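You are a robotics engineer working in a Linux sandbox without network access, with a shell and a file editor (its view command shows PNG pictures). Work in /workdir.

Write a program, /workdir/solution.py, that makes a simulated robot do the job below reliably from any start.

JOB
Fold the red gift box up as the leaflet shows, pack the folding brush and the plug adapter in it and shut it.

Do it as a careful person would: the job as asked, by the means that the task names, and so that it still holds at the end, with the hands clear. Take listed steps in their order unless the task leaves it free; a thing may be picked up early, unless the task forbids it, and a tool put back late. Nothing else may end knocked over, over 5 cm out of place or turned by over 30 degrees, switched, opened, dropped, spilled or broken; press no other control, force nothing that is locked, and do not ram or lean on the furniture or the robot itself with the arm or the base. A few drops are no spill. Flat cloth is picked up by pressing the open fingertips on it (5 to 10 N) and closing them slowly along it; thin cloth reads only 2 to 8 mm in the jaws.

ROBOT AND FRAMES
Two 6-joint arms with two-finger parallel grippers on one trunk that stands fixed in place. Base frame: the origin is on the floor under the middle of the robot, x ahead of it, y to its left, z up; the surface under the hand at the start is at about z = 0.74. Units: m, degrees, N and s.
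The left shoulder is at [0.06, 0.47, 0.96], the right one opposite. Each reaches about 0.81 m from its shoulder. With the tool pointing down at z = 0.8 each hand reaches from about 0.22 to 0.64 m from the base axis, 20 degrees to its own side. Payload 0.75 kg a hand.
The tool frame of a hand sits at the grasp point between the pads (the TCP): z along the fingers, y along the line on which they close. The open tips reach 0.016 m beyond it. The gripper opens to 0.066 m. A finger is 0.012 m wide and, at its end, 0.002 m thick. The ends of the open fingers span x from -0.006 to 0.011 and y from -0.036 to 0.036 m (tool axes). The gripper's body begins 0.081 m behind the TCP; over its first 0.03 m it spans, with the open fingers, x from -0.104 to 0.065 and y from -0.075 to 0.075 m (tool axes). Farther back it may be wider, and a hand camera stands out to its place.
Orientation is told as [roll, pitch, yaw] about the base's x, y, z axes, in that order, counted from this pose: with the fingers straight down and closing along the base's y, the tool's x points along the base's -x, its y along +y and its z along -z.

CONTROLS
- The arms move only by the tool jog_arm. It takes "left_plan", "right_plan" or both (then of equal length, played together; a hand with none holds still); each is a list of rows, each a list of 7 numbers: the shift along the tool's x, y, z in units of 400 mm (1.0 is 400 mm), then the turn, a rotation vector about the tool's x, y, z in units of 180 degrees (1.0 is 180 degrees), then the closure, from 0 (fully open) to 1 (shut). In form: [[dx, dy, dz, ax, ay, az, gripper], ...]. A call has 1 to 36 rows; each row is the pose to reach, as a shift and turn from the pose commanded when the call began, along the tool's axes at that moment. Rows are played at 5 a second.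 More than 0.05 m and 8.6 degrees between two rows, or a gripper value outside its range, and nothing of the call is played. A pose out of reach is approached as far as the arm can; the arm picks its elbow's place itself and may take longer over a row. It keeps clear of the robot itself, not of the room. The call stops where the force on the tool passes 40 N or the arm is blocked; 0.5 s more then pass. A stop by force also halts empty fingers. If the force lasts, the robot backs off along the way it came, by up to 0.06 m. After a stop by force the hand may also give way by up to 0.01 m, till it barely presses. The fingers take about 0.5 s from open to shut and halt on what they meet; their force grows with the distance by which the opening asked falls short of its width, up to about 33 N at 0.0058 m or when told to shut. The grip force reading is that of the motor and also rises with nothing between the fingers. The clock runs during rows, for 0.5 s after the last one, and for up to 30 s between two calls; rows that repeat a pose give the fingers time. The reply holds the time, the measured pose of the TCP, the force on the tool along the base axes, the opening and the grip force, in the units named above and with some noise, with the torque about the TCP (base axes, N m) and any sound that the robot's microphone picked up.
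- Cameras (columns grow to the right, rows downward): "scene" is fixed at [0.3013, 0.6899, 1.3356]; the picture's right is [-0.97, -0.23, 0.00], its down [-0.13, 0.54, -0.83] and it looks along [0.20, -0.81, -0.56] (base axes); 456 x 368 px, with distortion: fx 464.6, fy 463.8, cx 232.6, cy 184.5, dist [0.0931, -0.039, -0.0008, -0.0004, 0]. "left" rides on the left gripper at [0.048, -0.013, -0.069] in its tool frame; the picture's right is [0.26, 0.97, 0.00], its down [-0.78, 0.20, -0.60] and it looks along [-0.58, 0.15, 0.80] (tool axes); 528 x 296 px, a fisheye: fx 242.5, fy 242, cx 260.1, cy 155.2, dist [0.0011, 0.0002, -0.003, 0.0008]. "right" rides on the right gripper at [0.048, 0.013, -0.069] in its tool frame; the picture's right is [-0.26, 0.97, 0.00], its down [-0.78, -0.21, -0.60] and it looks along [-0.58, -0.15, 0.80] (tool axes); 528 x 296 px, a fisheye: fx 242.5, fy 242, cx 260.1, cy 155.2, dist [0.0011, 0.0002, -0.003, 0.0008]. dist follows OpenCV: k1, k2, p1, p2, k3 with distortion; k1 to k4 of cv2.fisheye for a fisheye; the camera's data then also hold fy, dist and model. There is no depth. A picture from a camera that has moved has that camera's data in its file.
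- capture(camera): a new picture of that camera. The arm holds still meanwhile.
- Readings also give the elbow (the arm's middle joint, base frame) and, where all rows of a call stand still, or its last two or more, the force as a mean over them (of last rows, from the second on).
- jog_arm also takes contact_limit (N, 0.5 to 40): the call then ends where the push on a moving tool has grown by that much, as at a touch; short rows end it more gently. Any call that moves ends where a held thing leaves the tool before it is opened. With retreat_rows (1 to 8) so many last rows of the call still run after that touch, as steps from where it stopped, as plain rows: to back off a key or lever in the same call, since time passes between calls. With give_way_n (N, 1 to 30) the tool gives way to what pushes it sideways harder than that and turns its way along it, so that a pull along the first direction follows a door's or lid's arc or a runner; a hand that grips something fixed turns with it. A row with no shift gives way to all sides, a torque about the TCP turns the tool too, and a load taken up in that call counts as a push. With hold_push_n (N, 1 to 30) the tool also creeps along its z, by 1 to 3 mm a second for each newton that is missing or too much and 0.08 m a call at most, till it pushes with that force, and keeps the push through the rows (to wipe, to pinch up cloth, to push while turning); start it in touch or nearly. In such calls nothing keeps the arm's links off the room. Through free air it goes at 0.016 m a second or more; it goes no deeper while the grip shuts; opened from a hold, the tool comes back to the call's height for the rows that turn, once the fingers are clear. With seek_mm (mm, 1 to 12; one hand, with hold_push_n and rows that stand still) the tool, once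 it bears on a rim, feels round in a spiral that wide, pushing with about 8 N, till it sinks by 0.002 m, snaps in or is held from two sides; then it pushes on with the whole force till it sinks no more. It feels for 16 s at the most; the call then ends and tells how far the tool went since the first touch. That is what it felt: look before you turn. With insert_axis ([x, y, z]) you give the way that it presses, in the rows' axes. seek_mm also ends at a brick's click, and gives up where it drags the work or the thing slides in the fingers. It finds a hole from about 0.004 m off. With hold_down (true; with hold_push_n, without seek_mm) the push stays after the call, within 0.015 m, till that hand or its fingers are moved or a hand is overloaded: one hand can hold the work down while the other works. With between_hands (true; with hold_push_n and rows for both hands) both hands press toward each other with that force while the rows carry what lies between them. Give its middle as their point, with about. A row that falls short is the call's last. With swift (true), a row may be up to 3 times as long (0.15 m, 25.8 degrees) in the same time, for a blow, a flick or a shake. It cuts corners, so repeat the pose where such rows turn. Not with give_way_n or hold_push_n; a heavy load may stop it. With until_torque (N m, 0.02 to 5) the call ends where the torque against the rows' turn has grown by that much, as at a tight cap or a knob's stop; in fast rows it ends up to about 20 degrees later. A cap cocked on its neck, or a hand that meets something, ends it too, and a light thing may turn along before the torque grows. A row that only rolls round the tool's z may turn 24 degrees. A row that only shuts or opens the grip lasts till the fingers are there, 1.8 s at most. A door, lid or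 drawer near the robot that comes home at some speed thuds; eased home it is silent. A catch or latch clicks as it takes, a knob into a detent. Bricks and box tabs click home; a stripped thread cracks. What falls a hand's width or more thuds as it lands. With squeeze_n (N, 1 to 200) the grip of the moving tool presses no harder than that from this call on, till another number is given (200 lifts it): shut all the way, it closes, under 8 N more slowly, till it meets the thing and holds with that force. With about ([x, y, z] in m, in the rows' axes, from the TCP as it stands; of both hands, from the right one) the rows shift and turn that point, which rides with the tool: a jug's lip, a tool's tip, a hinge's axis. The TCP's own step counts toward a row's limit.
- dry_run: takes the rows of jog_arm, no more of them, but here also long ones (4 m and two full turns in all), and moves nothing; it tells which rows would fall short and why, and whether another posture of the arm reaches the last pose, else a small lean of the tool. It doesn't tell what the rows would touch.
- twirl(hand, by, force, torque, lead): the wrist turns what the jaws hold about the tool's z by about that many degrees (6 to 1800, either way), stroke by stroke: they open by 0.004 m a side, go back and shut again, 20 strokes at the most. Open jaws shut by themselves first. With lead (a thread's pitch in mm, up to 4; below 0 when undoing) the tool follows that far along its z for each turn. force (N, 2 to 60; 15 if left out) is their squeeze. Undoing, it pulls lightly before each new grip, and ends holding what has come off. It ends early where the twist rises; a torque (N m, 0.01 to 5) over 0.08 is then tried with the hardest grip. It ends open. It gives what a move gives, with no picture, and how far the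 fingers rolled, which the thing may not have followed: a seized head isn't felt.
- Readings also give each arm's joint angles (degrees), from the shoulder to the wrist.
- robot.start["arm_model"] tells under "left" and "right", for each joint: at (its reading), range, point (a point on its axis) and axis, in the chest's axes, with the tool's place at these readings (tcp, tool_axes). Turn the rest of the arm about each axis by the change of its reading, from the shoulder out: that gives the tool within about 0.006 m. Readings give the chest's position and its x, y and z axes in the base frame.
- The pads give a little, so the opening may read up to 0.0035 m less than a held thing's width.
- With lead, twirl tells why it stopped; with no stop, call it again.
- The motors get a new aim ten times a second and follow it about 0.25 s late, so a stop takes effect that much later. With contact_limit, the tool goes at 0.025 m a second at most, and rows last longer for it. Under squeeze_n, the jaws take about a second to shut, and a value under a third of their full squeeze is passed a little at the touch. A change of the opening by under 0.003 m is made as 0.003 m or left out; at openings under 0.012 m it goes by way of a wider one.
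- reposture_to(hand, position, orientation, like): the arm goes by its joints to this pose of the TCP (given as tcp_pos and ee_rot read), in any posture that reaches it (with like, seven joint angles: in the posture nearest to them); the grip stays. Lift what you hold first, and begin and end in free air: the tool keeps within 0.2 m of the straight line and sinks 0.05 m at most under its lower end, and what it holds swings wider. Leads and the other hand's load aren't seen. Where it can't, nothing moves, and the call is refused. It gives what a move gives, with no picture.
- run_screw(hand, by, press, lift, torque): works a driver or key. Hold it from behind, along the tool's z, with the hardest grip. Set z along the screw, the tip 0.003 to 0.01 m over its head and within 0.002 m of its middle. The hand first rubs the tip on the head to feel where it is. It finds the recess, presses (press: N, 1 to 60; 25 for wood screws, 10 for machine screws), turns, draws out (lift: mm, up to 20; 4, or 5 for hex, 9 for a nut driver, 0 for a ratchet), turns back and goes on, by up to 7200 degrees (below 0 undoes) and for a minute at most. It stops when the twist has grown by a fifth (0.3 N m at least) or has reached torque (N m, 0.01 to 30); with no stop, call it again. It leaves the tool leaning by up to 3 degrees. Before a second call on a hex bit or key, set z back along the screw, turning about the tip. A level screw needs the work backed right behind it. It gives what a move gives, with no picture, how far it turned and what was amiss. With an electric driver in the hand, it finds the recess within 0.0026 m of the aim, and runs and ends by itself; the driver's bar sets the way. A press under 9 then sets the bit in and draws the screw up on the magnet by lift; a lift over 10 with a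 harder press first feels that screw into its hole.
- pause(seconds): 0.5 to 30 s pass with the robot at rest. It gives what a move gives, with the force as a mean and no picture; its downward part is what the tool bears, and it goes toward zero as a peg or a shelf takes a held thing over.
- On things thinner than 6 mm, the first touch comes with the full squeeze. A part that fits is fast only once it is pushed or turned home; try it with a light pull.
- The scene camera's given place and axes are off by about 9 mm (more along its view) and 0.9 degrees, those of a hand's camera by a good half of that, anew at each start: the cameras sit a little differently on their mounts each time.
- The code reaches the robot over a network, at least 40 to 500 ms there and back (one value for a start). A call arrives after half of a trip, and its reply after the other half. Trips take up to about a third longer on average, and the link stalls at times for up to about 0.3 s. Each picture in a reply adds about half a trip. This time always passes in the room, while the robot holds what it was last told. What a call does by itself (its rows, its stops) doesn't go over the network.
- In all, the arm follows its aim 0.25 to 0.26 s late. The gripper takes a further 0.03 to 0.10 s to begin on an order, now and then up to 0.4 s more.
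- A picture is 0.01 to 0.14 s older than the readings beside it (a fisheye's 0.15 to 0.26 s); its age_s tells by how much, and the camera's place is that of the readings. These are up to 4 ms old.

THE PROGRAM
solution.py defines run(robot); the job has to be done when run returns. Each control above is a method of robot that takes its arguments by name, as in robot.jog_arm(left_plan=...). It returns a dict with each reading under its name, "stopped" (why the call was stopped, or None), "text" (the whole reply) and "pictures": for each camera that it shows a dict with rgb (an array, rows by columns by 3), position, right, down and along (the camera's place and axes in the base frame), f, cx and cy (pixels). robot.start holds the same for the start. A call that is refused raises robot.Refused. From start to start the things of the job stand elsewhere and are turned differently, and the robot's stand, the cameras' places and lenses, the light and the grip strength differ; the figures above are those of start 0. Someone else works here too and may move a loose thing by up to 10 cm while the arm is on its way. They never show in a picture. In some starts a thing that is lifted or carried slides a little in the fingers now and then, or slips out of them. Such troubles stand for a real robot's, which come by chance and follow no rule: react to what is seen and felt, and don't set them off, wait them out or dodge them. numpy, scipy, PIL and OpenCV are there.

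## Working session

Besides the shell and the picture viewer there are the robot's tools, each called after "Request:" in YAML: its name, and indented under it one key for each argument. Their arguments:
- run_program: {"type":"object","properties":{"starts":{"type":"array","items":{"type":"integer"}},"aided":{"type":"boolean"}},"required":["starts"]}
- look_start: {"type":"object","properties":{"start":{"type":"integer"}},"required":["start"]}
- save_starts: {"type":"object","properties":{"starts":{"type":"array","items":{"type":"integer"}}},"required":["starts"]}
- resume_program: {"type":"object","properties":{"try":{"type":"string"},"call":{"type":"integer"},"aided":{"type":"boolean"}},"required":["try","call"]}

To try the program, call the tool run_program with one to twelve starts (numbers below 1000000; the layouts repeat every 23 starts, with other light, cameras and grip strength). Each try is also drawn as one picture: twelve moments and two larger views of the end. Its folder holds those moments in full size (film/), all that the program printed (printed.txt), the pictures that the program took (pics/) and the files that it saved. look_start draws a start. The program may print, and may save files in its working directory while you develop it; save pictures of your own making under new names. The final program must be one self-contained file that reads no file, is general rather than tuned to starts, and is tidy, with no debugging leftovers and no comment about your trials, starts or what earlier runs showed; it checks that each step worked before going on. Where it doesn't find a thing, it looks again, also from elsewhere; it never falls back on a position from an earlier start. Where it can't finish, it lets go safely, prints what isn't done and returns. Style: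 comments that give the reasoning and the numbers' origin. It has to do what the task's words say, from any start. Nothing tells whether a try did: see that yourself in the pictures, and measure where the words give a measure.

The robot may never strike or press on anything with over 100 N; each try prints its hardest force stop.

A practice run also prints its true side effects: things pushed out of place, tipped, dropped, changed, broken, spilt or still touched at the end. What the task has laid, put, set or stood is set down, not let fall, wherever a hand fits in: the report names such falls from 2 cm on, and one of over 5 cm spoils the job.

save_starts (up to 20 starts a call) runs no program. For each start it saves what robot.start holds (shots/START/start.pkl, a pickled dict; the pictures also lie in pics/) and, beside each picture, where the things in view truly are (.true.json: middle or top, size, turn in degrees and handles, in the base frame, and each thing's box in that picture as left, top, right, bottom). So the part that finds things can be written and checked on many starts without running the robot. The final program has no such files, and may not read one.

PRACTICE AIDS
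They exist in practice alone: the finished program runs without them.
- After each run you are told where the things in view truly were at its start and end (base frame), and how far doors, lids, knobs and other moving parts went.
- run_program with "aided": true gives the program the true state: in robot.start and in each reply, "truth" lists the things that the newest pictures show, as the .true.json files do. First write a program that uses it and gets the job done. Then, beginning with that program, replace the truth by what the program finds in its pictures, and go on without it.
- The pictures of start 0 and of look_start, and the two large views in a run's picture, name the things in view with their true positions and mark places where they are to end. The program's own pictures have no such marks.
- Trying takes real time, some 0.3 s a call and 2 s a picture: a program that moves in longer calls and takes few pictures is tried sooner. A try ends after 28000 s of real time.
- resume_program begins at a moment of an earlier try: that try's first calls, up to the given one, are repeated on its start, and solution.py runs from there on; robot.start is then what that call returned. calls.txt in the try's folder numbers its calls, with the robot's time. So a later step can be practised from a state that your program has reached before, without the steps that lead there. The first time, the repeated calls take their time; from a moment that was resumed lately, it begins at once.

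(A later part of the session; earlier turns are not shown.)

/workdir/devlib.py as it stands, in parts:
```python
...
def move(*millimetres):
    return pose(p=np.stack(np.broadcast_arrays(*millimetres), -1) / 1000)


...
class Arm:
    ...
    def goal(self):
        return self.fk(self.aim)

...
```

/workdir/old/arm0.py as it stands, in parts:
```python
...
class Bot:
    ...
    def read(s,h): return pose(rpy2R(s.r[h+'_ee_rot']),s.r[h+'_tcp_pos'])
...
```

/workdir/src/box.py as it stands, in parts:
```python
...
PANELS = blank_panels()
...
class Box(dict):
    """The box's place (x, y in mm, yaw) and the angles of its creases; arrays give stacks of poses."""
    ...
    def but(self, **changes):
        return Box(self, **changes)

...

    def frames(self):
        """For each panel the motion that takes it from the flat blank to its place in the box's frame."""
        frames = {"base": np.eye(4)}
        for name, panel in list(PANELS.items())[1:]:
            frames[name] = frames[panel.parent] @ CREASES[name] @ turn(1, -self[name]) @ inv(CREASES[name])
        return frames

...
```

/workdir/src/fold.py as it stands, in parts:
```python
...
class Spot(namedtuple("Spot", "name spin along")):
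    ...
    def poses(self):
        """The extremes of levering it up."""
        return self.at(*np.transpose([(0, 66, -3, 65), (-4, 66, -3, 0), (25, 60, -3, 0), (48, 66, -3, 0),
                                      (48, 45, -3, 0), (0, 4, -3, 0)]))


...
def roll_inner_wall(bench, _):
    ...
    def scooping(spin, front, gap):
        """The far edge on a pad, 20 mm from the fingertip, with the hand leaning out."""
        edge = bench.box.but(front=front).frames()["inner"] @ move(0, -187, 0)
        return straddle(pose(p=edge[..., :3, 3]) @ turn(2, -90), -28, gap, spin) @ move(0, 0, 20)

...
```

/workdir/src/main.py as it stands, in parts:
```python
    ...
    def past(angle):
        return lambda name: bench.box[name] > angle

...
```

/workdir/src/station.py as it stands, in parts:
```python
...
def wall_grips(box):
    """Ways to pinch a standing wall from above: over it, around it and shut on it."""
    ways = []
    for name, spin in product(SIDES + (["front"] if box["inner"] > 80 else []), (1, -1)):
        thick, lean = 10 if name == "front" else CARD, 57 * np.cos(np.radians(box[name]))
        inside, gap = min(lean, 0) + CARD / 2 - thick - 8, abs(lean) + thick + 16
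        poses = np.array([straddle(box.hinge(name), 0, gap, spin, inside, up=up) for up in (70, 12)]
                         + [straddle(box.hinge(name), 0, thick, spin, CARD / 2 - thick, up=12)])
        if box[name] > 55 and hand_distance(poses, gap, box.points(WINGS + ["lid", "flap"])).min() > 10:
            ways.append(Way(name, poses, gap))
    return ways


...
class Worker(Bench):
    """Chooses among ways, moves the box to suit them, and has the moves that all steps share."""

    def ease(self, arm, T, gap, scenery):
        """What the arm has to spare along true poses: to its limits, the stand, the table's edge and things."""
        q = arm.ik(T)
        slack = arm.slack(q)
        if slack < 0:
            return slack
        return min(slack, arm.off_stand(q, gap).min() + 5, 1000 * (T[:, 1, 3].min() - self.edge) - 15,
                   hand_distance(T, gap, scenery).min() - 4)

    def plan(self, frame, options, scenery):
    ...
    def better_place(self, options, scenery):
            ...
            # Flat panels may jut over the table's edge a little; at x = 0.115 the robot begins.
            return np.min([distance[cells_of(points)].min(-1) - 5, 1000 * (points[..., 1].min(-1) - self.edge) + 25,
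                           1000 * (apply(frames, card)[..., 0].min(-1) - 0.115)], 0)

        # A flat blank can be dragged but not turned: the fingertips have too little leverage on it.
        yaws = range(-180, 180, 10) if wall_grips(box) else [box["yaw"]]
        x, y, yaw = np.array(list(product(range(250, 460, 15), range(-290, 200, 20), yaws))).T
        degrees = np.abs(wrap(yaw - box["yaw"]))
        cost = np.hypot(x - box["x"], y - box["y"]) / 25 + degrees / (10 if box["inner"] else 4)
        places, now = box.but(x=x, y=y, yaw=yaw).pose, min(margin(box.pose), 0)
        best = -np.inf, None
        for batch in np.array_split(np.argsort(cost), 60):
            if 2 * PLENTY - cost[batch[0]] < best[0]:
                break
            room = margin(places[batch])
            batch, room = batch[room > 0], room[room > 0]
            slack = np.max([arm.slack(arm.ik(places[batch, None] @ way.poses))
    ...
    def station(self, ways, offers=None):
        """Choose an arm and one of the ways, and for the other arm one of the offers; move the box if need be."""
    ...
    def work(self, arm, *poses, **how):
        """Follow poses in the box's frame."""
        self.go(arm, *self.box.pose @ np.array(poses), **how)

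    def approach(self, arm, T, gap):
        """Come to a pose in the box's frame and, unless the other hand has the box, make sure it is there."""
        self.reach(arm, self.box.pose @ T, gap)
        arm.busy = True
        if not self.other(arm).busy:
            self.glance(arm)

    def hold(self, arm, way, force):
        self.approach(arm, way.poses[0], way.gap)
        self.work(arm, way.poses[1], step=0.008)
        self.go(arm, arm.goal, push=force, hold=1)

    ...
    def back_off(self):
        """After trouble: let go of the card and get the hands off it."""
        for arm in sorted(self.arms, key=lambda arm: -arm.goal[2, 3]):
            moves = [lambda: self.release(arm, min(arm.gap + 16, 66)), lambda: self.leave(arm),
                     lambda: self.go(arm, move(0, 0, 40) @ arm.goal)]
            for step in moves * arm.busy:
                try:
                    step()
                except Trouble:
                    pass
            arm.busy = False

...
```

```bash
cd /workdir && cat src/arm.py | sed -n 95,260p; cat src/main.py devrun.py exp.py mk.sh
```

```text
        jump = np.abs(np.diff(q, axis=-2)).max((-1, -2), initial=0) > 2.2
        return np.where(jump, -99, np.nan_to_num(room, nan=-99).min((-1, -2)))

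    @property
    def now(self):
        return self.fk(self.q)

    @property
    def goal(self):
        return self.fk(self.aim)

    @property
    def empty(self):
        return self.gap < 66 * (1 - self.closure) + 1.5

    def heading(self, points):
        """The direction (degrees) from the shoulder to points."""
        x, y, _ = np.moveaxis(points - self.shoulder, -1, 0)
        return np.degrees(np.arctan2(y, x))

    def camera(self, q, err=None):
        err = self.err if err is None else err
        return self.fk(q, err) @ self.mount @ twist(err[12:])

    def parts(self, q, gap):
        """Points that span the hand's parts, the forearm and the upper arm."""
        frames = self.chain(q, self.err)
        return [apply(frames[-1], p) for p in hand_parts(gap)] + [apply(frames[i], LINK_POINTS) for i in (2, 1)]

    def off_stand(self, q, gap):
        """Distance (mm) of the hand from the limit at the robot's stand, which goes by the readings."""
        hand = apply(self.nominal(q), hand_points(gap))
        return 1000 * np.maximum(hand[..., 0] - STAND[0], hand[..., 2] - STAND[1]).min(-1)

    def clearance(self, q, gap, points):
        """Least distance (mm) of hand, load and forearm from the points and the stand, for each posture."""
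        frames = self.chain(q, self.err)
        p = apply(inv(frames[2]), points)
        p[..., 2] -= np.clip(p[..., 2], 0, LINKS[1])
        forearm = 1000 * np.linalg.norm(p, axis=-1).min(-1, initial=1) - 45
        # The stand's limit has its own margin, so it weighs less than real things.
        stand = self.off_stand(q, gap)
        stand = np.where(stand > 0, 10 + 3 * stand, stand)
        distances = [hand_distance(frames[-1], gap, points), forearm, stand]
        if self.load:
            outside = 1000 * np.abs(apply(inv(frames[-1] @ self.load[0]), points)) - self.load[1]
            distances.append(block(*np.moveaxis(outside, -1, 0)).min(-1))
        return np.min(distances, 0)

    def lead(self, q, push):
        """The command that brings the soft joints to q and has them push with that force (N).

        Each joint sags under the links' weight and trails its command by a friction band;
        masses and bands were fitted to free moves.
        """
        at, axes, T = self.axes(q)
        weight = np.zeros(6)
        for mass, centre, n in ((0.8, (at[1] + at[2]) / 2, 2), (0.75, (at[2] + at[4]) / 2, 4),
                                (0.75, apply(T, mm(-15, 0, -120)), 6), (0.1, apply(T, mm(0, 0, -148)), 5)):
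            weight[:n] += np.sum(axes[:n] * np.cross(centre - at[:n], -9.81 * mass * Z), 1)
        sag = np.radians([0, 0.158, 0.18, 0.65, 0.45, 0]) * weight
        band = np.radians([0.26, 0.13 + 0.08 * abs(weight[1]), 0.45, 0.12, 0.09, 0.22])
        self.sense = np.clip(self.sense + (q - self.aim) / np.radians(0.08), -1, 1)
        self.aim = q
        return q - sag + self.sense * band + np.cross(axes, T[:3, 3] - at) @ push / STIFFNESS


def closure_for(gap):
    return float(np.clip(1 - gap / 66, 0, 1))


class Body:
    """Plays paths of true poses on the robot and takes pictures."""

    def __init__(self, robot):
        self.robot = robot
        self.arms = [Arm(hand, robot.start) for hand in ("left", "right")]
        self.reply = robot.start

    def call(self, control, **arguments):
        try:
            reply = getattr(self.robot, control)(**arguments)
        except self.robot.Refused as refusal:
            raise Trouble(f"{control} was refused: {refusal}")
        if "left_tcp_pos" in reply:
            self.reply = reply
            for arm in self.arms:
                arm.update(reply)
        return reply

    def sync(self, arm, q):
        """Go to joints q close by. Rows are relative to the last command; this makes it known exactly."""
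        q = arm.lead(q, np.zeros(3))
        T = arm.nominal(q)
        like = np.zeros(7)
        like[JOINTS] = np.degrees((q - arm.kink) * arm.mirror)
        angles = Rotation.from_matrix((T @ DOWN)[:3, :3]).as_euler("xyz", degrees=True)
        self.call("reposture_to", hand=arm.hand, position=T[:3, 3].tolist(), orientation=angles.tolist(),
                  like=like.tolist())
        arm.command = T

    def play(self, arm, joints, gap=None, push=0.0, hold=0, **options):
        self.together([(arm, joints, gap, push)], hold, **options)

    def together(self, tracks, hold=0, **options):
        """Play equally long tracks (arm, joints, gaps in mm, push in N: downward or a vector)."""
        arms, paths = [track[0] for track in tracks], []
        for arm, joints, gap, push in tracks:
            gaps = np.broadcast_to(66 * (1 - arm.closure) if gap is None else gap, len(joints))
            push = -push * Z if np.isscalar(push) else push
            paths.append([(arm.nominal(arm.lead(q, push)), closure_for(g)) for q, g in zip(joints, gaps)])
        rows, last = [], [arm.command for arm in arms]
        for goals in zip(*paths):
            n = max(len(polyline([A, B], 0.048, 8.3)) - 1 for A, (B, _) in zip(last, goals))
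            rows += [[(between(A, B, k / n), c) for A, (B, c) in zip(last, goals)] for k in range(1, n + 1)]
            last = [B for B, _ in goals]
        rows += rows[-1:] * hold
        while rows:
            plans = {arm.hand + "_plan": [] for arm in arms}
            for row in rows[:36]:
                for arm, (T, closure) in zip(arms, row):
                    D = inv(arm.command) @ T
                    plans[arm.hand + "_plan"].append([*D[:3, 3] / 0.4, *rotvec(D[:3, :3]) / np.pi, closure])
            stopped = self.call("jog_arm", **{k: np.array(v).tolist() for k, v in plans.items()}, **options)["stopped"]
            for arm, (T, closure) in zip(arms, row):
                arm.command, arm.closure = arm.read if stopped else T, closure
            # Card that snaps over between the fingers ends a call as a lost load would; then the rest follows.
            snapped = re.search(r"row (\d+).*left the tool", stopped or "")
            if stopped and (not snapped or any(arm.load for arm in arms)):
                for arm in arms:
                    arm.aim = arm.q
                raise Trouble(f"the arm was stopped: {stopped}")
            rows = rows[min(int(snapped[1]), len(rows) - 1) if snapped else 36:]

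    def go(self, arm, *poses, step=0.015, degrees=5, **how):
        """Follow straight pieces through true poses."""
        joints = arm.ik(polyline([arm.goal, *poses], step, degrees))
        if arm.slack(joints) < -4:
            raise Trouble(f"the {arm.hand} arm cannot follow its path")
        self.play(arm, joints[1:], **how)

    def swing(self, arm, *postures, **how):
        """Go through postures along straight lines in joint space."""
        corners = [arm.aim, *postures]
        dense = np.vstack([np.linspace(a, b, int(np.abs(b - a).max() / 0.015) + 2) for a, b in zip(corners, postures)])
        poses, keep = arm.fk(dense), [0]
        for i in range(1, len(dense)):
            d, a = apart(poses[keep[-1]], poses[i])
            if d > 0.03 or a > 6.5:
                keep.append(i)
        self.play(arm, np.vstack([dense[keep[1:]], postures[-1]]), **how)

    def wait(self, seconds):
        self.call("pause", seconds=seconds)

    def picture(self, arm=None):
        name = arm.hand if arm else "scene"
        pic = dict(self.call("capture", camera=name)["pictures"][name], arm=arm)
        if arm:
            pic.update(q=arm.refine(arm.q, camera_pose(pic) @ inv(arm.mount)), gap=arm.gap)
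        return pic


# ----------------------------------------------------------------- the job

def stages(bench):
    """The leaflet's steps: what is to be done, by which step, to what, and how it shows to be done."""
    def past(angle):
        return lambda name: bench.box[name] > angle

    return [("raise the sides", raise_panel, SIDES, past(55)),
            ("set the sides upright", overbend_side, SIDES, past(78)),
            ("fold the ears in", fold_ear, EARS, past(65)),
            ("crease the front wall", crease_front, ["front"], past(15)),
            ("raise it and roll the inner wall over", roll_inner_wall, ["inner"], past(80)),
            ("raise the lid's wings", raise_panel, WINGS, past(50)),
            ("raise the flap and the back wall", raise_back, ["back"], past(25)),
            ("pack the brush and the adapter", pack_item, [item.name for item in ITEMS], bench.packed.__contains__),
            ("crease the lid", crease_lid, ["lid"], past(9)),
            ("tuck the wings and the flap in", tuck_lid, ["lid"], past(66)),
            ("press the lid flush", press_lid, ["lid"], past(86))]


def run(robot):
    bench = Worker(robot)
    todo = stages(bench)
    try:
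        bench.survey(bench.calibrate())
        while todo:
            bench.persist(*todo[0][1:])
            todo.pop(0)
        print("The box is folded, packed and shut.")
    except Trouble as trouble:
        bench.back_off()
        print(f"Giving up: {trouble}. Not done: {'; '.join(stage[0] for stage in todo)}.")

# ======================= dev wrapper
import pickle,os,sys,traceback,time
np.set_printoptions(linewidth=200,suppress=True,precision=1)
NAMES={'lid':'lid','lid flap':'flap','back wall':'back','left lid wing':'left_wing','right lid wing':'right_wing','left front ear':'left_front_ear','right front ear':'right_front_ear','left back ear':'left_back_ear','right back ear':'right_back_ear','left side':'left_side','right side':'right_side','front wall':'front','wall top':'rim','inner wall':'inner'}
SHORT={n:(''.join(w[0] for w in n.split('_')).upper() if '_' in n else n) for n in PANELS}
PIV={'lid':(0,123.8),'flap':(0,246.6),'back':(0,66.5),'left_wing':(-87,185.5),'right_wing':(87,185.5),'left_front_ear':(-120.7,-63.2),'right_front_ear':(120.7,-63.2),'left_back_ear':(-120.7,63.2),'right_back_ear':(120.7,63.2),'left_side':(-91.5,0),'right_side':(91.5,0),'front':(0,-66.5),'rim':(0,-123.5),'inner':(0,-130.5)}
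def truth_box(things,old=None,guess=None):
    T={t['name'].replace('red gift box ',''):t for t in things}
    B=Box(old or {}); parts={NAMES[k]:t for k,t in T.items() if k in NAMES}
    for n,t in parts.items(): B[n]=t['now']
    t=T.get('red gift box')
    if t: B.update(x=t['centre'][0]*1000,y=t['centre'][1]*1000,yaw=t['yaw'])
    if 'inside' in T: B['yaw']=T['inside']['yaw']
    ref=guess or old
    if ref and abs(wrap(B['yaw']-ref['yaw']))>135: B['yaw']=wrap(B['yaw']+180)
    def known(n): return n=='base' or (n in parts and known(PANELS[n][0]))
    use=[n for n in parts if known(PANELS[n][0])]
    if use:
        x0=np.array([B['x'],B['y'],B['yaw']],float)
        def res(x):
            b=B.but(x=x[0],y=x[1],yaw=x[2]); fr=b.frames(); F=b.pose
            return np.r_[np.concatenate([(apply(F@fr[n],mm(*PIV[n],1.5))-parts[n]['pivot'])[:2]*1000 for n in use]),(x-x0)*([1,1,1] if t else [.001,.001,.01])]
        x=least_squares(res,x0,max_nfev=5).x; B.update(x=x[0],y=x[1],yaw=x[2])
    B.seen=set(parts); B.lift=(t['centre'][2]-.7415,t.get('tilt')) if t else None
    return B
def brief(B,skip=True):
    return '(%.0f %.0f %.1f) '%(B['x'],B['y'],B['yaw'])+' '.join('%s%s%.0f'%(SHORT[n],'=' if n in getattr(B,'seen',PANELS) else '~',B[n]) for n in PANELS if n!='base' and abs(B[n])>1.5 and not(skip and n in SIDES+EARS+['front'] and abs(B[n]-88.5)<2.6) and not(skip and n in('rim','inner') and abs(B['inner']-98)<3 and abs(B['rim']-81)<3))+(' UP%.0f,%s'%(B.lift[0]*1000,B.lift[1]) if getattr(B,'lift',None) and (B.lift[0]>.0015 or (B.lift[1] or 0)>1) else '')
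class DevBench(Worker):
    def __init__(s,robot):
        s.calls=0; s.log=[]; s.seen=robot.start.get('truth',[]); s._tb=None; s._old=None; s.npic=0; s.wall=0
        super().__init__(robot)
    def call(s,control,**k):
        t=time.time(); r=super().call(control,**k); s.calls+=1; s.wall+=time.time()-t
        if 'truth' in r: s.seen=r['truth']; s._old=s._tb or s._old; s._tb=None
        for l in r['text'].split('\n'):
            if any(w in l for w in('heard','stopped','short')) and 'truth' not in l: print('   ',s.calls,'NOTE',l[:200])
        return r
    def view(s,arm=None):
        v=super().view(arm); s.npic+=1
        s.log.append(dict(call=s.calls,pic={k:(x.hand if k=='arm' and x else x) for k,x in v.pic.items()},camera=v.camera,open=np.packbits(v.open>0),truth=s.seen,box=s.box and dict(s.box),err=[a.err for a in s.arms]))
        return v
    @property
    def true(s):
        if s._tb is None: s._tb=truth_box(s.seen,s._old,s.box)
        return s._tb
    def tell(s,a,tag=''):
        if not s.seen: print(s.calls,tag,a.hand[0],'gap %.1f'%a.gap); return
        F=inv(s.box.pose); T=F@a.now; D=F@a.goal
        P=apply(inv(s.true.pose)@a.now,np.array([[3,k*a.gap/2,16] for k in(1,-1)])/1000)*1000
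        f=lambda v,n=0:','.join('%.*f'%(n,x) for x in v)
        print(s.calls,tag,a.hand[0],'off',f((T[:3,3]-D[:3,3])*1000),'tips',f(P[0],1),f(P[1],1),'F',f(F[:3,:3]@a.force),'gap %.1f'%a.gap,brief(s.true))
    def mark(s,name):
        rb,lg=s.robot,s.log; s.robot=None; s.log=[]
        pickle.dump(s,open('ck_%s_%d.pkl'%(name,s.calls),'wb')); s.robot,s.log=rb,lg; print('MARK',name,s.calls,'pics',s.npic,'wall %.0f cpu %.0f sim %.0f'%(s.wall,time.process_time(),s.reply['time_s']))
    def diff(s):
        if not s.seen: return brief(s.box)
        B,T=s.box,s.true
        return brief(B)+' | err %.0f %.0f %.1f '%(B['x']-T['x'],B['y']-T['y'],wrap(B['yaw']-T['yaw']))+' '.join('%s%+.0f'%(SHORT[n],B[n]-T[n]) for n in T.seen if abs(B[n]-T[n])>3.5)+(' UP%.0f,%s'%(T.lift[0]*1000,T.lift[1]) if T.lift and (T.lift[0]>.0015 or (T.lift[1] or 0)>1) else '')
    verbose=False
    def together(s,tracks,hold=0,**o):
        try: super().together(tracks,hold,**o)
        finally:
            if s.verbose:
                for t in tracks:
                    if t[0].busy: s.tell(t[0],'    ')
    def look(s):
        MM.clear()
        try: super().look()
        finally: print(s.calls,'look',' '.join(MM),s.diff())
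    def glance(s,arm):
        MM.clear(); B=s.box
        try: super().glance(arm)
        finally: print(s.calls,' glance',arm.hand[0],' '.join(MM),'%.1f %.1f %.1f'%tuple(s.box[k]-B[k] for k in('x','y','yaw')))
    def station(s,*a):
        r=super().station(*a); print(s.calls,'station',r[0].hand[0].upper(),r[1] if len(str(r[1]))<40 else ''); return r
    def shift_box(s,goal,sc):
        super().shift_box(goal,sc); print(s.calls,' shifted',s.diff())
    def grip(s,arm,*a,**k):
        g=super().grip(arm,*a,**k); s.tell(arm,'  grip'); return g
    def anchor(s,*a):
        B=s.box; super().anchor(*a); print(s.calls,'  anchor %.1f %.1f'%(s.box['x']-B['x'],s.box['y']-B['y']),s.diff().split('|')[-1])
MM=[]; _mm=mismatch
def mismatch(*a):
    r=_mm(*a); MM.append('%.3f'%r); return r
_fi=find_item
def find_item(*a):
    r=_fi(*a); print('   find',a[0].name[:4],'%.2f'%r[1],r[0][:2,3]*1000); return r
def chain(b,resumed,upto=99):
    if not resumed: b.survey(b.calibrate()); print(b.diff(),'edge %.3f'%b.edge); b.stage=0; b.mark('s0')
    for k,(what,step,names,done) in enumerate(stages(b)):
        if b.stage<=k<upto:
            print('==',k,what); b.persist(step,names,done); b.stage=k+1; b.mark('s%d'%(k+1))
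def run(robot):
    sys.stdout=open('dev.txt','w',buffering=1)
    if robot.start['time_s']>0.5: b=pickle.load(open('/workdir/resume.pkl','rb')); b.robot=robot
    else: b=DevBench(robot)
    try: body(b,robot.start['time_s']>0.5)
    except Exception: traceback.print_exc(file=sys.stdout)
    finally: pickle.dump(b.log,open('log.pkl','wb'))
def body(b,resumed):
    b.verbose=True; chain(b,resumed,5)
cd /workdir; FILES=""; for f in geo shape arm box vision calibrate room items bench station fold pack shut main; do [ -f src/$f.py ] && FILES="$FILES src/$f.py"; done
cat $FILES > full.py
cat full.py devrun.py "$@" > devlib.py
python3 -c "import ast;ast.parse(open('devlib.py').read())"
cat > solution.py <<'F'
import sys,shutil
sys.path.insert(0,'/workdir'); sys.dont_write_bytecode=True
shutil.copy('/workdir/devlib.py','devlib_used.py')
import devlib
def run(robot): devlib.run(robot)
F
```

```bash
cd /workdir && cat runs/076_start8/dev.txt | cut -c1-200 | head -70; grep -n "^def " explib.py exp2.py | head -60
```

```text
== 3 crease the front wall
387 station R ('right_front_ear', 1)
392  glance r 0.014 -0.7 -0.1 0.2
393      r off 1,1,1 tips 54.3,-52.6,31.9 55.3,-77.0,31.7 F 0,2,2 gap 24.5 (357 -170 0.3) RS=85
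394      r off 1,1,-0 tips 54.4,-66.5,30.2 54.5,-68.4,30.2 F 1,1,3 gap 1.9 (357 -167 0.8) RS=85
394   grip r off 1,1,-0 tips 54.4,-66.5,30.2 54.5,-68.4,30.2 F 1,1,3 gap 1.9 (357 -167 0.8) RS=85
396      r off 0,-1,-0 tips 56.1,-56.5,23.4 56.2,-57.9,22.1 F 0,0,8 gap 1.9 (357 -199 -1.1) front=44 RS=85 UP46,44
397      r off 0,-1,-0 tips 54.9,-67.3,30.0 55.0,-69.2,30.0 F -6,-4,3 gap 1.9 (358 -167 -0.4) front=22 RS=85
398      r off 1,0,0 tips 55.1,-55.7,30.5 56.2,-79.5,30.4 F -5,-3,1 gap 23.8 (358 -167 -0.4) front=22 RS=85
399      r off 0,-1,-1 tips 54.3,-56.4,74.7 55.4,-80.2,74.5 F -1,-1,-3 gap 23.8 (358 -167 -0.4) front=22 RS=85
405 look 0.004 0.004 (357 -167 -0.8) front=22 RS=85 | err -1 -1 -0.4 
MARK s4 405 pics 74 wall 374 cpu 2 sim 884
== 4 raise it and roll the inner wall over
408  glance r 0.005 0.6 -0.2 -0.1
409      r off -0,0,0 tips 105.5,-1.6,15.4 81.5,-1.4,15.4 F 1,1,1 gap 24.0 (358 -167 -0.4) front=22 RS=85
410      r off -1,-2,-0 tips 92.1,-3.0,14.7 90.2,-3.0,14.7 F 5,3,-2 gap 1.9 (356 -166 -0.8) front=22
410   grip r off -1,-2,-0 tips 92.1,-3.0,14.7 90.2,-3.0,14.7 F 5,3,-2 gap 1.9 (356 -166 -0.8) front=22
411      r off -0,-1,-0 tips 92.6,-2.7,14.7 90.4,-2.7,14.7 F -6,-6,2 gap 2.2 (355 -109 0.5) front=22
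412      r off 0,-0,-0 tips 106.4,-2.3,14.8 82.4,-2.2,14.7 F -7,-6,2 gap 24.0 (355 -109 0.5) front=22 RS=85
413      r off 0,0,-1 tips 106.4,-2.2,72.3 82.4,-2.1,72.3 F 0,0,-3 gap 24.0 (355 -109 0.5) front=22 RS=85
413  shifted (355 -110 -0.0) front=22 RS=85 | err 0 -1 -0.5 
413 station R -1
417  glance l 0.003 -3.0 1.0 0.1
418      l off -1,1,0 tips -8.6,30.5,6.2 1.7,30.4,6.2 F -5,7,2 gap 10.3 (355 -109 0.5) front=22 RS=85
419      l off -0,1,-2 tips -8.2,30.4,4.1 2.1,30.2,4.1 F -4,8,16 gap 10.3 (355 -109 0.5) front=22 RS=85
424      r off -1,1,0 tips -5.6,-182.6,17.2 -5.6,-186.4,15.1 F -1,0,3 gap 4.3 (355 -109 0.6) front=22 RS=85
    425 NOTE stopped in row 9 (right hand): the force on the tool passed its limit at 57 N (the readings are from after the stop); the commanded pose is now the measured one
425      r off 0,0,0 tips -4.0,-118.1,2.6 -4.3,-121.4,0.8 F 1,-2,0 gap 3.8 (360 -104 3.0) rim=-22 inner=-103 RS=85
Starting the step over: the arm was stopped: stopped in row 9 (right hand): the force on the tool passed its limit at 57 N (the readings are from after the stop); the commanded pose is now the measure
426      l off 8,-3,9 tips -11.6,-19.7,15.8 14.7,-20.8,15.8 F 0,-0,-3 gap 26.4 (358 -62 3.0) front=53 rim=-12 inner=-63 RS=81 LS=81
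427      l off 12,-5,24 tips -6.3,-1.1,64.7 20.0,-2.2,65.3 F 4,-8,-3 gap 26.4 (357 -62 3.0) front=53 rim=-12 inner=-63 RS=81 LS=81
429      r off -0,4,4 tips -3.2,-149.2,10.1 -4.8,-166.5,0.8 F -4,-2,2 gap 19.7 (358 -62 3.1) front=64 rim=-15 inner=-73 RS=81 LS=81
430      r off 2,2,5 tips -2.7,-160.7,47.2 -4.2,-178.2,37.8 F 4,2,-4 gap 19.9 (359 -71 3.0) front=54 rim=-9 inner=-43 back=2 RS=81 LS=81 UP7,4
438 look 0.014 0.014 (311 17 -14.2) front=44 rim=233 inner=98 RS=80 LS=79 | err 2 1 -1.8 inner+139 rim+241
MARK s5 438 pics 78 wall 401 cpu 4 sim 949
explib.py:1:def ready(b,s):
explib.py:6:def reach(b,a,T,gap=None):
explib.py:11:def best(a,f,**cands):
explib.py:17:def shut(b,a,T,push,n=10):
explib.py:21:def ratchet(b,a,name,along,goal,leans=(0,),L=57,top=50,keep=False):
explib.py:40:def pinch(box,name,at,spin=1,lean=0,z=(1,0)):
explib.py:44:def ear(b,a,name,goal=150,r=38,depth=13):
explib.py:57:def poke(a,p,tilt=0,az=None,spin=0):
explib.py:62:def hold(b,a,at,tilt=25,gap=40,push=6):
explib.py:65:def away(b,a):
explib.py:68:def drag(b,a,at,goal,tilt=0,az=None):
explib.py:73:def drag(b,a,at,goal,tilt=0,az=None):
explib.py:78:def cup(B,keys,spin,n=6):
explib.py:88:def find_hold(b,a,work,gaps,ats,gap=10):
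explib.py:98:def hold_at(b,a,T,gap=10,push=8):
explib.py:100:def cup(B,keys,spin,n=6,s=44):
explib.py:110:def overbend(b,a,name,goal=151,r=47,along=0,push=12):
explib.py:122:def ratchet_rim(b,a,top=50):
explib.py:140:def curl(b,a,name,along,goal=158,D=58,r=32,push=10):
explib.py:153:def ratchet2(b,a,name,at,L,goal=100,top=45,keep=False,push=14,sq=8):
explib.py:170:def carry(b,a,goal):
explib.py:176:def thing(b,name):
explib.py:179:def item_frame(t):
explib.py:181:def grip(lean,roll,spin): return move(0,0,5)@turn(1,lean)@turn(0,roll)@turn(2,spin)@DOWN@move(-3,0,-16)
explib.py:182:def pack(b,name,at,width):
explib.py:197:def recrease(b,a,goal=116):
explib.py:204:def both(b,paths,gap=None,push=(0.,0.),step=.012,hold=0):
explib.py:206:def wingtip(B,k,d,w,off=0,tilt=50,spin=0):
explib.py:209:def recrease(b,a,goal=116):
explib.py:216:def clamp(b,a,roll=35,x=0):
explib.py:221:def corner_cup(B,back,lid,spin,phi=65,g=28,emin=40,emax=85,x=0):
explib.py:226:def wing_cup(B,k,back,lid,wing,spin,d=92,w=25,g=45,rho=36,off=0,top=158):
explib.py:233:def wingtip(B,k,back,lid,wing,d=88,w=27,off=0,tilt=72,az=15,spin=0):
explib.py:236:def rewing(b,a,name,goal=121):
explib.py:247:def crease_lid(b):
explib.py:258:def raise_back(b,k):
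explib.py:270:def corner_cup(B,back,lid,phi,spin,g=26,emin=40,emax=80,x=0):
explib.py:275:def crease_lid(b):
explib.py:285:def flapcup(B,k,back,lid,rho,spin,phi=54,s=8,g=64,xu=47.5,up=0):
explib.py:289:def two_tips(U,W,ahead,spin):
explib.py:293:def lidcup(B,k,back,lid,out,spin,az=0,phi=54,s=8,d=88,n=36,xu=47.5,xw=86,up=0,g=64):
explib.py:299:def light_crease(b,keys=((30,0),(65,0),(88,0),(88,20),(80,32),(66,50))):
explib.py:308:def _grid(poly,step=12):
explib.py:313:def card_points(box,names=PANELS):
explib.py:315:def reach(b,a,T,gap=None):
explib.py:329:def away(b,a):
explib.py:331:def light_crease(b,keys=((30,0),(65,0),(88,0),(89,18),(89,32),(78,42),(68,50))):
explib.py:340:def tuck(B,lid,phi,over,lean,spin,x=15,s=33,g=62,off=0):
explib.py:347:def backstop(B,y,tilt,az,spin,x=-10):
explib.py:350:def reach(b,a,T,gap=None):
explib.py:374:def backcup(B,lid,lean,spin,x=-35,d=48,g=60,y=68,up=0):
exp2.py:1:def body(b,resumed):
```

```bash
cd /workdir && cat src/vision.py
```

```text
# ------------------------------------------------------------ seeing the box
# The box is found by laying its model on the red in the pictures: first by area, which
# works from far off, then edge by edge, which is good to a fraction of a pixel.

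def edge_table():
    """All panels' borders in 5 mm pieces: panel number, start, middle, direction, and whether red."""
    rows = []
    for number, panel in enumerate(PANELS.values()):
        starts, ways = border(panel.corners, 5)
        rows.append((np.full(len(starts), number), starts / 1000, (starts + np.roll(starts, -1, 0)) / 2000, ways))
    number, starts, middles, ways = map(np.concatenate, zip(*rows))
    # Edges cut across the flutes show the brown core, so only the face beside them is red.
    return number, starts, middles, np.c_[ways, 0 * number], np.abs(ways[:, 1]) < 0.5


EDGE_PANEL, EDGE_START, EDGE_MIDDLE, EDGE_WAY, EDGE_RED = edge_table()
EDGE_CUTS = np.flatnonzero(np.diff(EDGE_PANEL)) + 1


class View:
    """A picture, the camera's true pose, and which pixels are surely card or surely not."""

    def __init__(self, pic, camera, robot_parts=()):
        self.pic, self.camera = pic, camera
        self.rgb = cv2.GaussianBlur(pic["rgb"].astype(np.float32), (0, 0), 0.7)
        self.size = np.array(self.rgb.shape[1::-1])
        self.red = self.rgb[..., 0] - self.rgb[..., 1:].max(2)
        parts = [apply(inv(camera), part) for part in robot_parts]
        hulls = [cv2.convexHull(project(pic, p[p[:, 2] > 0.01]).astype(np.float32))[:, 0]
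                 for p in parts if (p[:, 2] > 0.01).any()]
        self.open = 1.0 - cv2.dilate(self.fill(hulls), np.ones((15, 15)))
        if pic["model"] == "fisheye":         # its picture ends in a circle
            rows, columns = np.indices(self.open.shape)
            self.open[np.hypot(columns - pic["cx"], rows - pic["cy"]) > 1.05 * pic["f"]] = 0
        # Card has 0.5 to 0.6 of this share, lit or in shadow; wood and a warmly lit mat stay under 0.27.
        share = self.red / (self.rgb[..., 0] + 25)
        light = self.rgb[..., 1:].mean(2)
        clear = (share < 0.23) & (light > 0.25 * np.percentile(light, 92))
        self.vote = (self.open * (1.0 * (share > 0.33) - clear)).astype(np.float32)

    def fill(self, polygons, zoom=1):
        mask = np.zeros(self.size[::-1] * zoom, np.uint8)
        for polygon in polygons:
            corners = ((np.clip(polygon, -900, 1500) + 0.5) * zoom - 0.5) * 16
            cv2.fillPoly(mask, [corners.round().astype(np.int32)], 1, shift=4)
        return mask

    def pixels(self, points):
        """Where points of the room appear, and whether that is within the picture and not behind the robot."""
        points = apply(inv(self.camera), points)
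        uv = project(self.pic, points)
        within = (points[..., 2] > 0.01) & (uv > 2).all(-1) & (uv < self.size - 3).all(-1)
        column, row = np.moveaxis(np.clip(uv, 0, self.size - 1).astype(int), -1, 0)
        return uv, within & (self.open[row, column] > 0)

    def at(self, image, points):
        """An image's values at a table of points of the room; NaN where they aren't seen."""
        uv, seen = self.pixels(points)
        return np.where(seen, sample(image, uv), np.nan)


def panel_frames(box, camera):
    return inv(camera) @ box.pose @ np.array(list(box.frames().values()))


def on_panels(frames, number, points):
    return (frames[number, :3, :3] @ points[..., None])[..., 0] + frames[number, :3, 3]


def edge_height(frames, depth):
    """Height in the flat card of the red edge: depth 0 is the face toward the camera, 1 the other."""
    inner_face_seen = inv(frames)[EDGE_PANEL, 2, 3] > 0
    return np.where(inner_face_seen, 1 - depth * EDGE_RED, depth * EDGE_RED) * CARD / 1000


def silhouette(view, frames, depths=(0,), zoom=1):
    polygons = []
    for depth in depths:
        points = on_panels(frames, EDGE_PANEL, np.c_[EDGE_START, edge_height(frames, depth)])
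        polygons += [uv for uv, z in zip(np.split(project(view.pic, points), EDGE_CUTS),
                                         np.split(points[:, 2], EDGE_CUTS)) if z.max() > 0]
    return view.fill(polygons, zoom)


def outline(view, frames):
    """The model's edge points that lie on its outline: panel number, flat place, pixel, outward normal."""
    mask = silhouette(view, frames, (0, 0.5, 1), zoom=3)
    keep = np.r_[np.ones_like(EDGE_RED), EDGE_RED]
    number, way = np.r_[EDGE_PANEL, EDGE_PANEL][keep], np.r_[EDGE_WAY, EDGE_WAY][keep]
    flat = np.vstack([np.c_[EDGE_MIDDLE, edge_height(frames, depth)] for depth in (0, 1)])[keep]
    points = on_panels(frames, number, flat)
    uv = project(view.pic, points)
    along = project(view.pic, on_panels(frames, number, flat + way / 1000)) - uv
    normal = unit(along[:, ::-1] * (1, -1) + 1e-9)
    free = [sample(mask, (uv[:, None] + k * normal[:, None] * [[0.6], [3], [5]] + 0.5) * 3 - 0.5).max(1) == 0
            for k in (1, -1)]
    ok = (free[0] != free[1]) & (points[:, 2] > 0.01) & (uv > 4).all(1) & (uv < view.size - 5).all(1)
    return number[ok], flat[ok], uv[ok], (normal * np.where(free[0], 1, -1)[:, None])[ok]


def match(view, frames, reach):
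    """For each outline point the nearest step from card to background, up to `reach` pixels away."""
    number, flat, uv, normal = outline(view, frames)
    if not len(uv):
        return number, flat, uv, normal
    steps = np.arange(-reach - 3, reach + 3.1, 0.5)
    line = uv[:, None] + normal[:, None] * steps[:, None]
    red, vote, offsets = sample(view.red, line), sample(view.vote, line), steps[6:-6]
    drop = (red[:, 4:-8] - red[:, 8:-4]) * (vote[:, :-12] > 0.5) * (vote[:, 12:] < -0.5)
    best = np.clip(np.argmax(drop * (1 - 0.4 * np.abs(offsets) / reach), 1), 1, len(offsets) - 2)
    a, b, c = (drop[np.arange(len(uv)), best + k] for k in (-1, 0, 1))
    offset = offsets[best] + np.clip(0.25 * (a - c) / (a - 2 * b + c - 1e-9), -0.25, 0.25)
    ok = (b > 8) & (a > 0) & (c > 0) & (b >= a) & (b >= c)
    return number[ok], flat[ok], (uv + normal * offset[:, None])[ok], normal[ok]


def climb(score, x, count, sizes):
    """Compass search in the first `count` numbers of x."""
    best = score(x)
    for size in sizes:
        for _ in range(8):
            before = best
            for step in np.vstack([np.eye(len(x))[:count], -np.eye(len(x))[:count]]) * size:
                value = score(x + step)
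                if value > best:
                    best, x = value, x + step
            if best == before:
                break
    return x


def fit_area(views, state, x, count, scans=()):
    """Fit by area. state(x) gives the panels' frames in each view; x is in standard deviations."""
    areas = [max(silhouette(view, frames).sum(), 2000) for view, frames in zip(views, state(x))]

    def score(x):
        covered = [cv2.sumElems(view.vote * silhouette(view, frames))[0] for view, frames in zip(views, state(x))]
        return np.mean(np.divide(covered, areas)) - 0.001 * np.abs(x).sum()

    x = climb(score, x, count, (2, 1))
    for i, values in scans:
        x = max([x] + [np.where(np.arange(len(x)) == i, value, x) for value in values], key=score)
    return climb(score, x, count, (1, 0.5, 0.25))


def fit_edges(views, state, x, reaches=(10, 5, 3, 2)):
    """Fit by edges. Gives x, its information matrix, and how many points of the outline were met."""
    for reach in reaches:
        found = [match(view, frames, reach) for view, frames in zip(views, state(x))]

        def misses(x):
            return np.concatenate([((project(view.pic, on_panels(frames, number, flat)) - uv) * normal).sum(1)
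                                   for view, frames, (number, flat, uv, normal) in zip(views, state(x), found)] + [x])

        fit = least_squares(misses, x, loss="cauchy", f_scale=max(reach / 4, 0.7), max_nfev=6)
        x = fit.x
    return x, fit.jac.T @ fit.jac, int((np.abs(fit.fun[:-len(x)]) < 1.5).sum())


def mismatch(views, box):
    """Card missing well inside the model's outline, or seen just outside it, as a share of its area."""
    wrong = area = 0
    for view in views:
        mask = silhouette(view, panel_frames(box, view.camera), (0, 1))
        inner, outer, around = (op(mask, np.ones((n, n))) for op, n in ((cv2.erode, 5), (cv2.dilate, 5), (cv2.dilate, 41)))
        wrong += np.sum(inner * (view.vote < 0)) + np.sum((around - outer) * (view.vote > 0))
        area += np.sum(mask * view.open)
    return wrong / area if area > 1500 else 1.0


def see_box(views, box, loose=(), shift=12.0):
    """Fit the box to the views. It may have shifted (mm); `loose` creases may be at any angle."""
    spread = {"x": shift, "y": shift, "yaw": shift / 3, **dict.fromkeys(loose, 12.0)}
    count = len(spread)
    # A crease that was never bent is flat; the others may have crept by a few degrees.
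    spread.update({name: 2.0 for name in PANELS if box[name] and name not in spread})

    def model(x):
        return box.but(**{name: box[name] + spread[name] * value for name, value in zip(spread, x)})

    def state(x):
        return [panel_frames(model(x), view.camera) for view in views]

    scans = [(3 + i, (np.arange(-15, 111, 15) - box[name]) / spread[name]) for i, name in enumerate(loose)]
    return model(fit_edges(views, state, fit_area(views, state, np.zeros(len(spread)), count, scans))[0])


def locate_camera(view, box):
    """The camera's pose in the box's frame and its information matrix, or None if too little is seen."""
    spread = np.array([0.03, 0.03, 0.03, 0.01, 0.01, 0.01])

    def state(x):
        return [panel_frames(box, view.camera @ twist(x * spread))]

    x, information, met = fit_edges([view], state, fit_area([view], state, np.zeros(6), 6), (20, 10, 5, 3, 2))
    if met < 60:
        return None
    return inv(box.pose) @ view.camera @ twist(x * spread), information / np.outer(spread, spread)


def search_box(views, box, distance, angle):
    """The place within that distance (mm) and angle at which most of the model lies on red, and that share."""
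    points = np.random.default_rng(0).permutation(box.points())
    votes = [cv2.blur(view.vote, (5, 5)) for view in views]

    def best_near(x, y, yaw, ticks, count):
        x, y = np.add(list(product(ticks, ticks)), (x, y)).T
        placed = apply(box.but(x=x, y=y, yaw=yaw).pose, points[:count])
        shares = np.clip(np.nansum([view.at(v, placed) for view, v in zip(views, votes)], 0), -1, 1).mean(1)
        return shares.max(), x[shares.argmax()], y[shares.argmax()], yaw

    coarse = [best_near(box["x"], box["y"], box["yaw"] + yaw, np.arange(-distance, distance + 1, 20), 250)
              for yaw in range(-angle, angle + 1, 12)]
    share, x, y, yaw = max(best_near(x, y, yaw + more, np.arange(-24, 25, 6), 2000)
                           for _, x, y, yaw in sorted(coarse)[-6:] for more in (-4, 0, 4))
    return box.but(x=x, y=y, yaw=wrap(yaw)), share
```

```bash
cd /workdir && python3 - <<'E'
import re
def sub(f,a,b,n=1):
    s=open(f).read(); assert a in s,(f,a); open(f,'w').write(s.replace(a,b) if n==0 else s.replace(a,b,n))
sub('src/fold.py','edge = bench.box.but(front=front).frames()["inner"] @ move(0, -187, 0)','edge = Box(front=front).frames()["inner"] @ move(0, -187, 0)')
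sub('src/box.py','''    def frames(self):''','''    @property
    def locked(self):
        """Whether the inner wall's tabs are home: without them the front wall sinks back to 57 degrees."""
        return self["front"] > 84

    def frames(self):''')
sub('src/station.py','(["front"] if box["inner"] > 80 else [])','["front"] * int(box.locked)')
sub('src/station.py','(10 if box["inner"] else 4)','(10 if box.locked else 4)')
sub('src/main.py','["inner"], past(80))','["front"], past(84))')
sub('src/vision.py','''        return box.but(**{name: box[name] + spread[name] * value for name, value in zip(spread, x)})
''','''        values = {name: box[name] + spread[name] * value for name, value in zip(spread, x)}
        return box.but(**{name: min(max(value, -45), 115) if name in PANELS else value for name, value in values.items()})
''')
sub('src/station.py','''        for arm in sorted(self.arms, key=lambda arm: -arm.goal[2, 3]):
''','''        for arm in sorted(self.arms, key=lambda arm: arm is self.holder):
''')
sub('src/station.py','''        self.approach(arm, way.poses[0], way.gap)
        self.work(arm, way.poses[1], step=0.008)''','''        self.holder = arm
        self.approach(arm, way.poses[0], way.gap)
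        self.work(arm, way.poses[1], step=0.008)''')
sub('src/station.py','''    """Chooses among ways, moves the box to suit them, and has the moves that all steps share."""
''','''    """Chooses among ways, moves the box to suit them, and has the moves that all steps share."""

    holder = None                 # the arm that last held the box down
''')
E
cp runs/076_start8/ck_s4_405.pkl resume.pkl; sh mk.sh exp.py
```

```text
(no output)
```

Request:
resume_program:
  try: "076_start8"
  call: 405
  aided: true

```text
start 8: the program ran to its end; ended at 985 s after 50 calls; force stops 0; side effects: none; picture: runs/077_start8/film.png
truly, at the start (base frame, m): red gift box middle [0.355, -0.144, 0.741], turned 2.0 degrees; folding brush middle [0.575, -0.019, 0.75], turned 47.0 degrees; red gift box inside top [0.355, -0.142, 0.743], turned 2.0 degrees; plug adapter middle [0.59, -0.214, 0.751], turned -128.0 degrees; red gift box lid middle [0.348, 0.041, 0.741], turned to -0.0 degrees (shut 90.0, open 0.0); red gift box back wall middle [0.352, -0.049, 0.741], turned to -0.0 degrees (shut 90.0, open 0.0); red gift box lid flap middle [0.344, 0.126, 0.741], turned to -0.0 degrees (shut 90.0, open 0.0); red gift box right lid wing middle [0.456, 0.049, 0.741], turned to 0.0 degrees (shut 90.0, open 0.0); red gift box left lid wing middle [0.24, 0.04, 0.741], turned to 0.0 degrees (shut 90.0, open 0.0); red gift box right back ear middle [0.472, -0.047, 0.741], turned to 0.0 degrees (shut 90.0, open 0.0); red gift box left back ear middle [0.232, -0.056, 0.741], turned to 0.0 degrees (shut 90.0, open 0.0); short finger middle [0.465, 0.195, 0.76], turned -90.0 degrees; red gift box inner wall middle [0.362, -0.302, 0.741], turned to -0.0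 degrees (shut 90.0, open 0.0); red gift box wall top middle [0.361, -0.271, 0.741], turned to -0.0 degrees (shut 90.0, open 0.0); red gift box front wall middle [0.359, -0.239, 0.741], turned to -0.0 degrees (shut 90.0, open 0.0); red gift box right side middle [0.475, -0.139, 0.741], turned to -0.0 degrees (shut 90.0, open 0.0)
truly, at the end (base frame, m): red gift box middle [0.357, -0.096, 0.742], turned 0.0 degrees; folding brush middle [0.575, -0.019, 0.75], turned 47.0 degrees; red gift box inside top [0.357, -0.094, 0.743], turned 0.0 degrees; plug adapter middle [0.59, -0.214, 0.751], turned -128.0 degrees; red gift box wall top middle [0.357, -0.16, 0.8], turned to 70.8 degrees (shut 90.0, open 0.0); red gift box left side middle [0.265, -0.096, 0.77], turned to 89.9 degrees (shut 90.0, open 0.0); red gift box left front ear middle [0.295, -0.16, 0.77], turned to 89.6 degrees (shut 90.0, open 0.0); red gift box inner wall middle [0.357, -0.154, 0.773], turned to 103.7 degrees (shut 90.0, open 0.0); red gift box left back ear middle [0.294, -0.031, 0.77], turned to 86.0 degrees (shut 90.0, open 0.0); red gift box front wall middle [0.357, -0.163, 0.77], turned to 89.5 degrees (shut 90.0, open 0.0); red gift box left lid wing middle [0.248, 0.092, 0.742], turned to 0.5 degrees (shut 90.0, open 0.0); red gift box lid flap middle [0.356, 0.175, 0.742], turned to 0.1 degrees (shut 90.0, open 0.0); red gift box lid middle [0.356, 0.089, 0.742], turned to 0.0 degrees (shut 90.0, open 0.0); red gift box right front ear middle [0.419, -0.159, 0.77], turned to 89.6 degrees (shut 90.0, open 0.0); red gift box right back ear middle [0.419, -0.03, 0.77], turned to 85.5 degrees (shut 90.0, open 0.0); red gift box right side middle [0.449, -0.096, 0.77], turned to 89.5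 degrees (shut 90.0, open 0.0)
truly, parts that move: red gift box lid turns from 90 (shut) to 0 (open) degrees: -0 at the start, -0.1 to 0.2 on the way, 0 at the end; red gift box back wall turns from 90 (shut) to 0 (open) degrees: -0 at the start, -1.1 to 0.7 on the way, -0 at the end; red gift box lid flap turns from 90 (shut) to 0 (open) degrees: -0 at the start, -0 to 0.1 on the way, 0.1 at the end; red gift box right lid wing turns from 90 (shut) to 0 (open) degrees: 0 at the start, 0 to 0.6 on the way, 0.5 at the end; red gift box left lid wing turns from 90 (shut) to 0 (open) degrees: 0 at the start, 0 to 0.6 on the way, 0.5 at the end; red gift box right back ear turns from 90 (shut) to 0 (open) degrees: 0 at the start, 0 to 86.5 on the way, 85.5 at the end; red gift box left back ear turns from 90 (shut) to 0 (open) degrees: 0 at the start, 0 to 86.9 on the way, 86 at the end; red gift box inner wall turns from 90 (shut) to 0 (open) degrees: -0 at the start, -0 to 104.2 on the way, 103.7 at the end
```

```bash
cd /workdir && cat runs/077_start8/dev.txt | cut -c1-200
```

```text
== 4 raise it and roll the inner wall over
408  glance r 0.004 0.7 0.1 -0.1
409      r off 0,0,1 tips 105.8,-1.1,16.3 81.8,-1.0,16.3 F 2,2,1 gap 24.0 (358 -167 -0.4) front=22 RS=85
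410      r off 0,-0,-0 tips 92.3,-1.9,14.7 90.4,-1.9,14.7 F 6,4,-2 gap 1.9 (357 -166 -0.7) front=22
410   grip r off 0,-0,-0 tips 92.3,-1.9,14.7 90.4,-1.9,14.7 F 6,4,-2 gap 1.9 (357 -166 -0.7) front=22
411      r off -0,-1,-0 tips 92.8,-1.8,14.6 90.6,-1.8,14.6 F -6,-6,1 gap 2.2 (355 -110 0.4) front=22
412      r off 0,-0,-0 tips 106.6,-1.6,14.8 82.6,-1.5,14.8 F -7,-6,1 gap 24.0 (355 -109 0.4) front=22 RS=85
413      r off 1,-1,-1 tips 106.9,-1.9,72.1 82.9,-1.8,72.1 F -0,-1,-4 gap 24.0 (355 -109 0.4) front=22 RS=85
413  shifted (355 -110 -0.0) front=22 RS=85 | err 0 -1 -0.4 
413 station R -1
417  glance l 0.004 -3.2 0.3 0.1
418      l off 0,0,-0 tips -8.1,30.3,5.9 2.2,30.2,5.9 F -4,8,2 gap 10.3 (355 -109 0.3) front=22 RS=85
419      l off -0,0,-2 tips -8.3,30.4,4.0 2.0,30.2,4.0 F -3,5,14 gap 10.3 (355 -109 0.3) front=22 RS=85
424      r off -1,0,0 tips -5.4,-182.9,17.3 -5.4,-186.7,15.2 F -2,1,2 gap 4.3 (355 -109 0.4) front=22 RS=85
425      r off 1,-2,-2 tips -3.7,-138.1,73.3 -3.7,-141.7,71.4 F -0,-1,-5 gap 4.1 (355 -109 0.6) front=49 rim=7 inner=6 RS=85
426      r off 1,-1,-0 tips -3.6,-122.9,85.0 -4.2,-167.3,61.5 F 4,1,-3 gap 50.2 (355 -109 0.6) front=57 rim=7 inner=6 RS=85
427      r off 1,-3,0 tips -2.9,-55.0,98.1 -3.6,-108.5,70.0 F -5,-6,3 gap 60.5 (355 -109 0.6) rim=13 inner=11 RS=85
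428      r off 1,-4,0 tips -2.8,-31.2,77.8 -3.3,-86.9,48.1 F -5,-7,4 gap 63.1 (355 -109 0.5) rim=53 inner=13 RS=85 RFE=94 LFE=95
429      r off 2,-2,-0 tips -1.6,-23.4,59.8 -2.5,-78.1,34.5 F -4,-5,6 gap 60.2 (355 -109 0.6) rim=75 inner=17 RFE=97 LFE=96
430      l off 0,-1,-0 tips -7.1,48.9,40.1 3.2,48.8,40.1 F 5,-6,-3 gap 10.3 (354 -108 0.6) rim=76 inner=15 RFE=97 LFE=96
434      r off 2,-1,1 tips -0.9,-23.1,44.8 -1.5,-76.2,31.6 F -3,-4,5 gap 54.7 (355 -108 0.7) rim=85 inner=26 RFE=95 LFE=95
435      r off 2,1,1 tips -1.0,-23.1,31.5 -1.6,-71.8,31.5 F -3,-4,5 gap 48.7 (354 -109 0.7) rim=98 inner=27 RFE=93
436      r off 1,1,1 tips -2.0,-29.6,20.8 -2.2,-70.4,20.8 F 0,2,6 gap 40.8 (354 -110 0.6) rim=98 inner=41
437      r off 0,2,1 tips -2.1,-38.6,14.1 -2.3,-70.5,14.0 F 1,2,5 gap 31.9 (354 -110 0.6) rim=98 inner=54
438      r off 1,-0,1 tips -2.4,-40.8,10.0 -2.5,-70.3,10.1 F -1,-1,5 gap 29.5 (354 -111 0.6) rim=98 inner=59
439      r off 1,0,1 tips -2.3,-43.2,10.0 -2.4,-70.1,10.0 F -1,-1,4 gap 26.9 (354 -110 0.6) rim=97 inner=62
440      r off 1,2,2 tips -2.1,-48.6,11.1 -2.1,-70.7,10.9 F 4,5,-2 gap 22.1 (355 -108 0.4) rim=86 inner=79 RBE=86
441      r off 2,3,4 tips -2.2,-51.8,12.7 -2.3,-70.3,12.5 F 3,4,-1 gap 18.5 (355 -107 0.7) rim=79 inner=90 RBE=86
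442      r off 1,2,3 tips -2.2,-56.8,11.9 -2.3,-70.5,11.8 F 4,5,-2 gap 13.7 (355 -107 0.5) rim=71 inner=103 RBE=86
443      r off 1,2,3 tips -2.4,-56.8,11.9 -2.4,-70.2,11.8 F 3,5,-2 gap 13.4 (355 -107 0.5) rim=71 inner=104 RBE=86
443   grip r off 1,2,3 tips -2.4,-56.8,11.9 -2.4,-70.2,11.8 F 3,5,-2 gap 13.4 (355 -107 0.5) rim=71 inner=104 RBE=86
444      r off 1,2,4 tips -2.2,-56.9,10.9 -2.2,-70.3,10.8 F -0,1,13 gap 13.4 (354 -108 0.4) rim=71 inner=104 RBE=86
445      r off 0,1,-1 tips -2.8,-56.1,4.0 -2.9,-70.3,4.0 F 0,2,11 gap 14.2 (354 -108 0.4) rim=71 inner=104 RBE=86
446      r off -0,1,-2 tips -3.0,-56.1,2.1 -3.0,-70.3,2.1 F 2,4,14 gap 14.2 (354 -109 0.4) rim=71 inner=104 RBE=86
447      r off -0,1,-2 tips -3.0,-56.1,2.0 -3.0,-70.3,2.0 F 2,4,20 gap 14.2 (354 -109 0.4) rim=71 inner=104 RBE=86
448      r off 1,-5,-1 tips -5.0,-50.4,2.8 -4.9,-114.2,3.2 F -1,-2,4 gap 63.8 (357 -96 0.3) rim=71 inner=104 RBE=86
449      r off 3,-4,-0 tips -1.9,-48.7,83.4 -2.4,-112.5,83.7 F -1,-1,-2 gap 63.8 (357 -96 0.1) rim=71 inner=104 RBE=86
455 look 0.003 0.003 (356 -96 -0.2)  | err -0 -0 -0.3 rim+11 RFE-4 inner-6
MARK s5 455 pics 78 wall 419 cpu 3 sim 984
```

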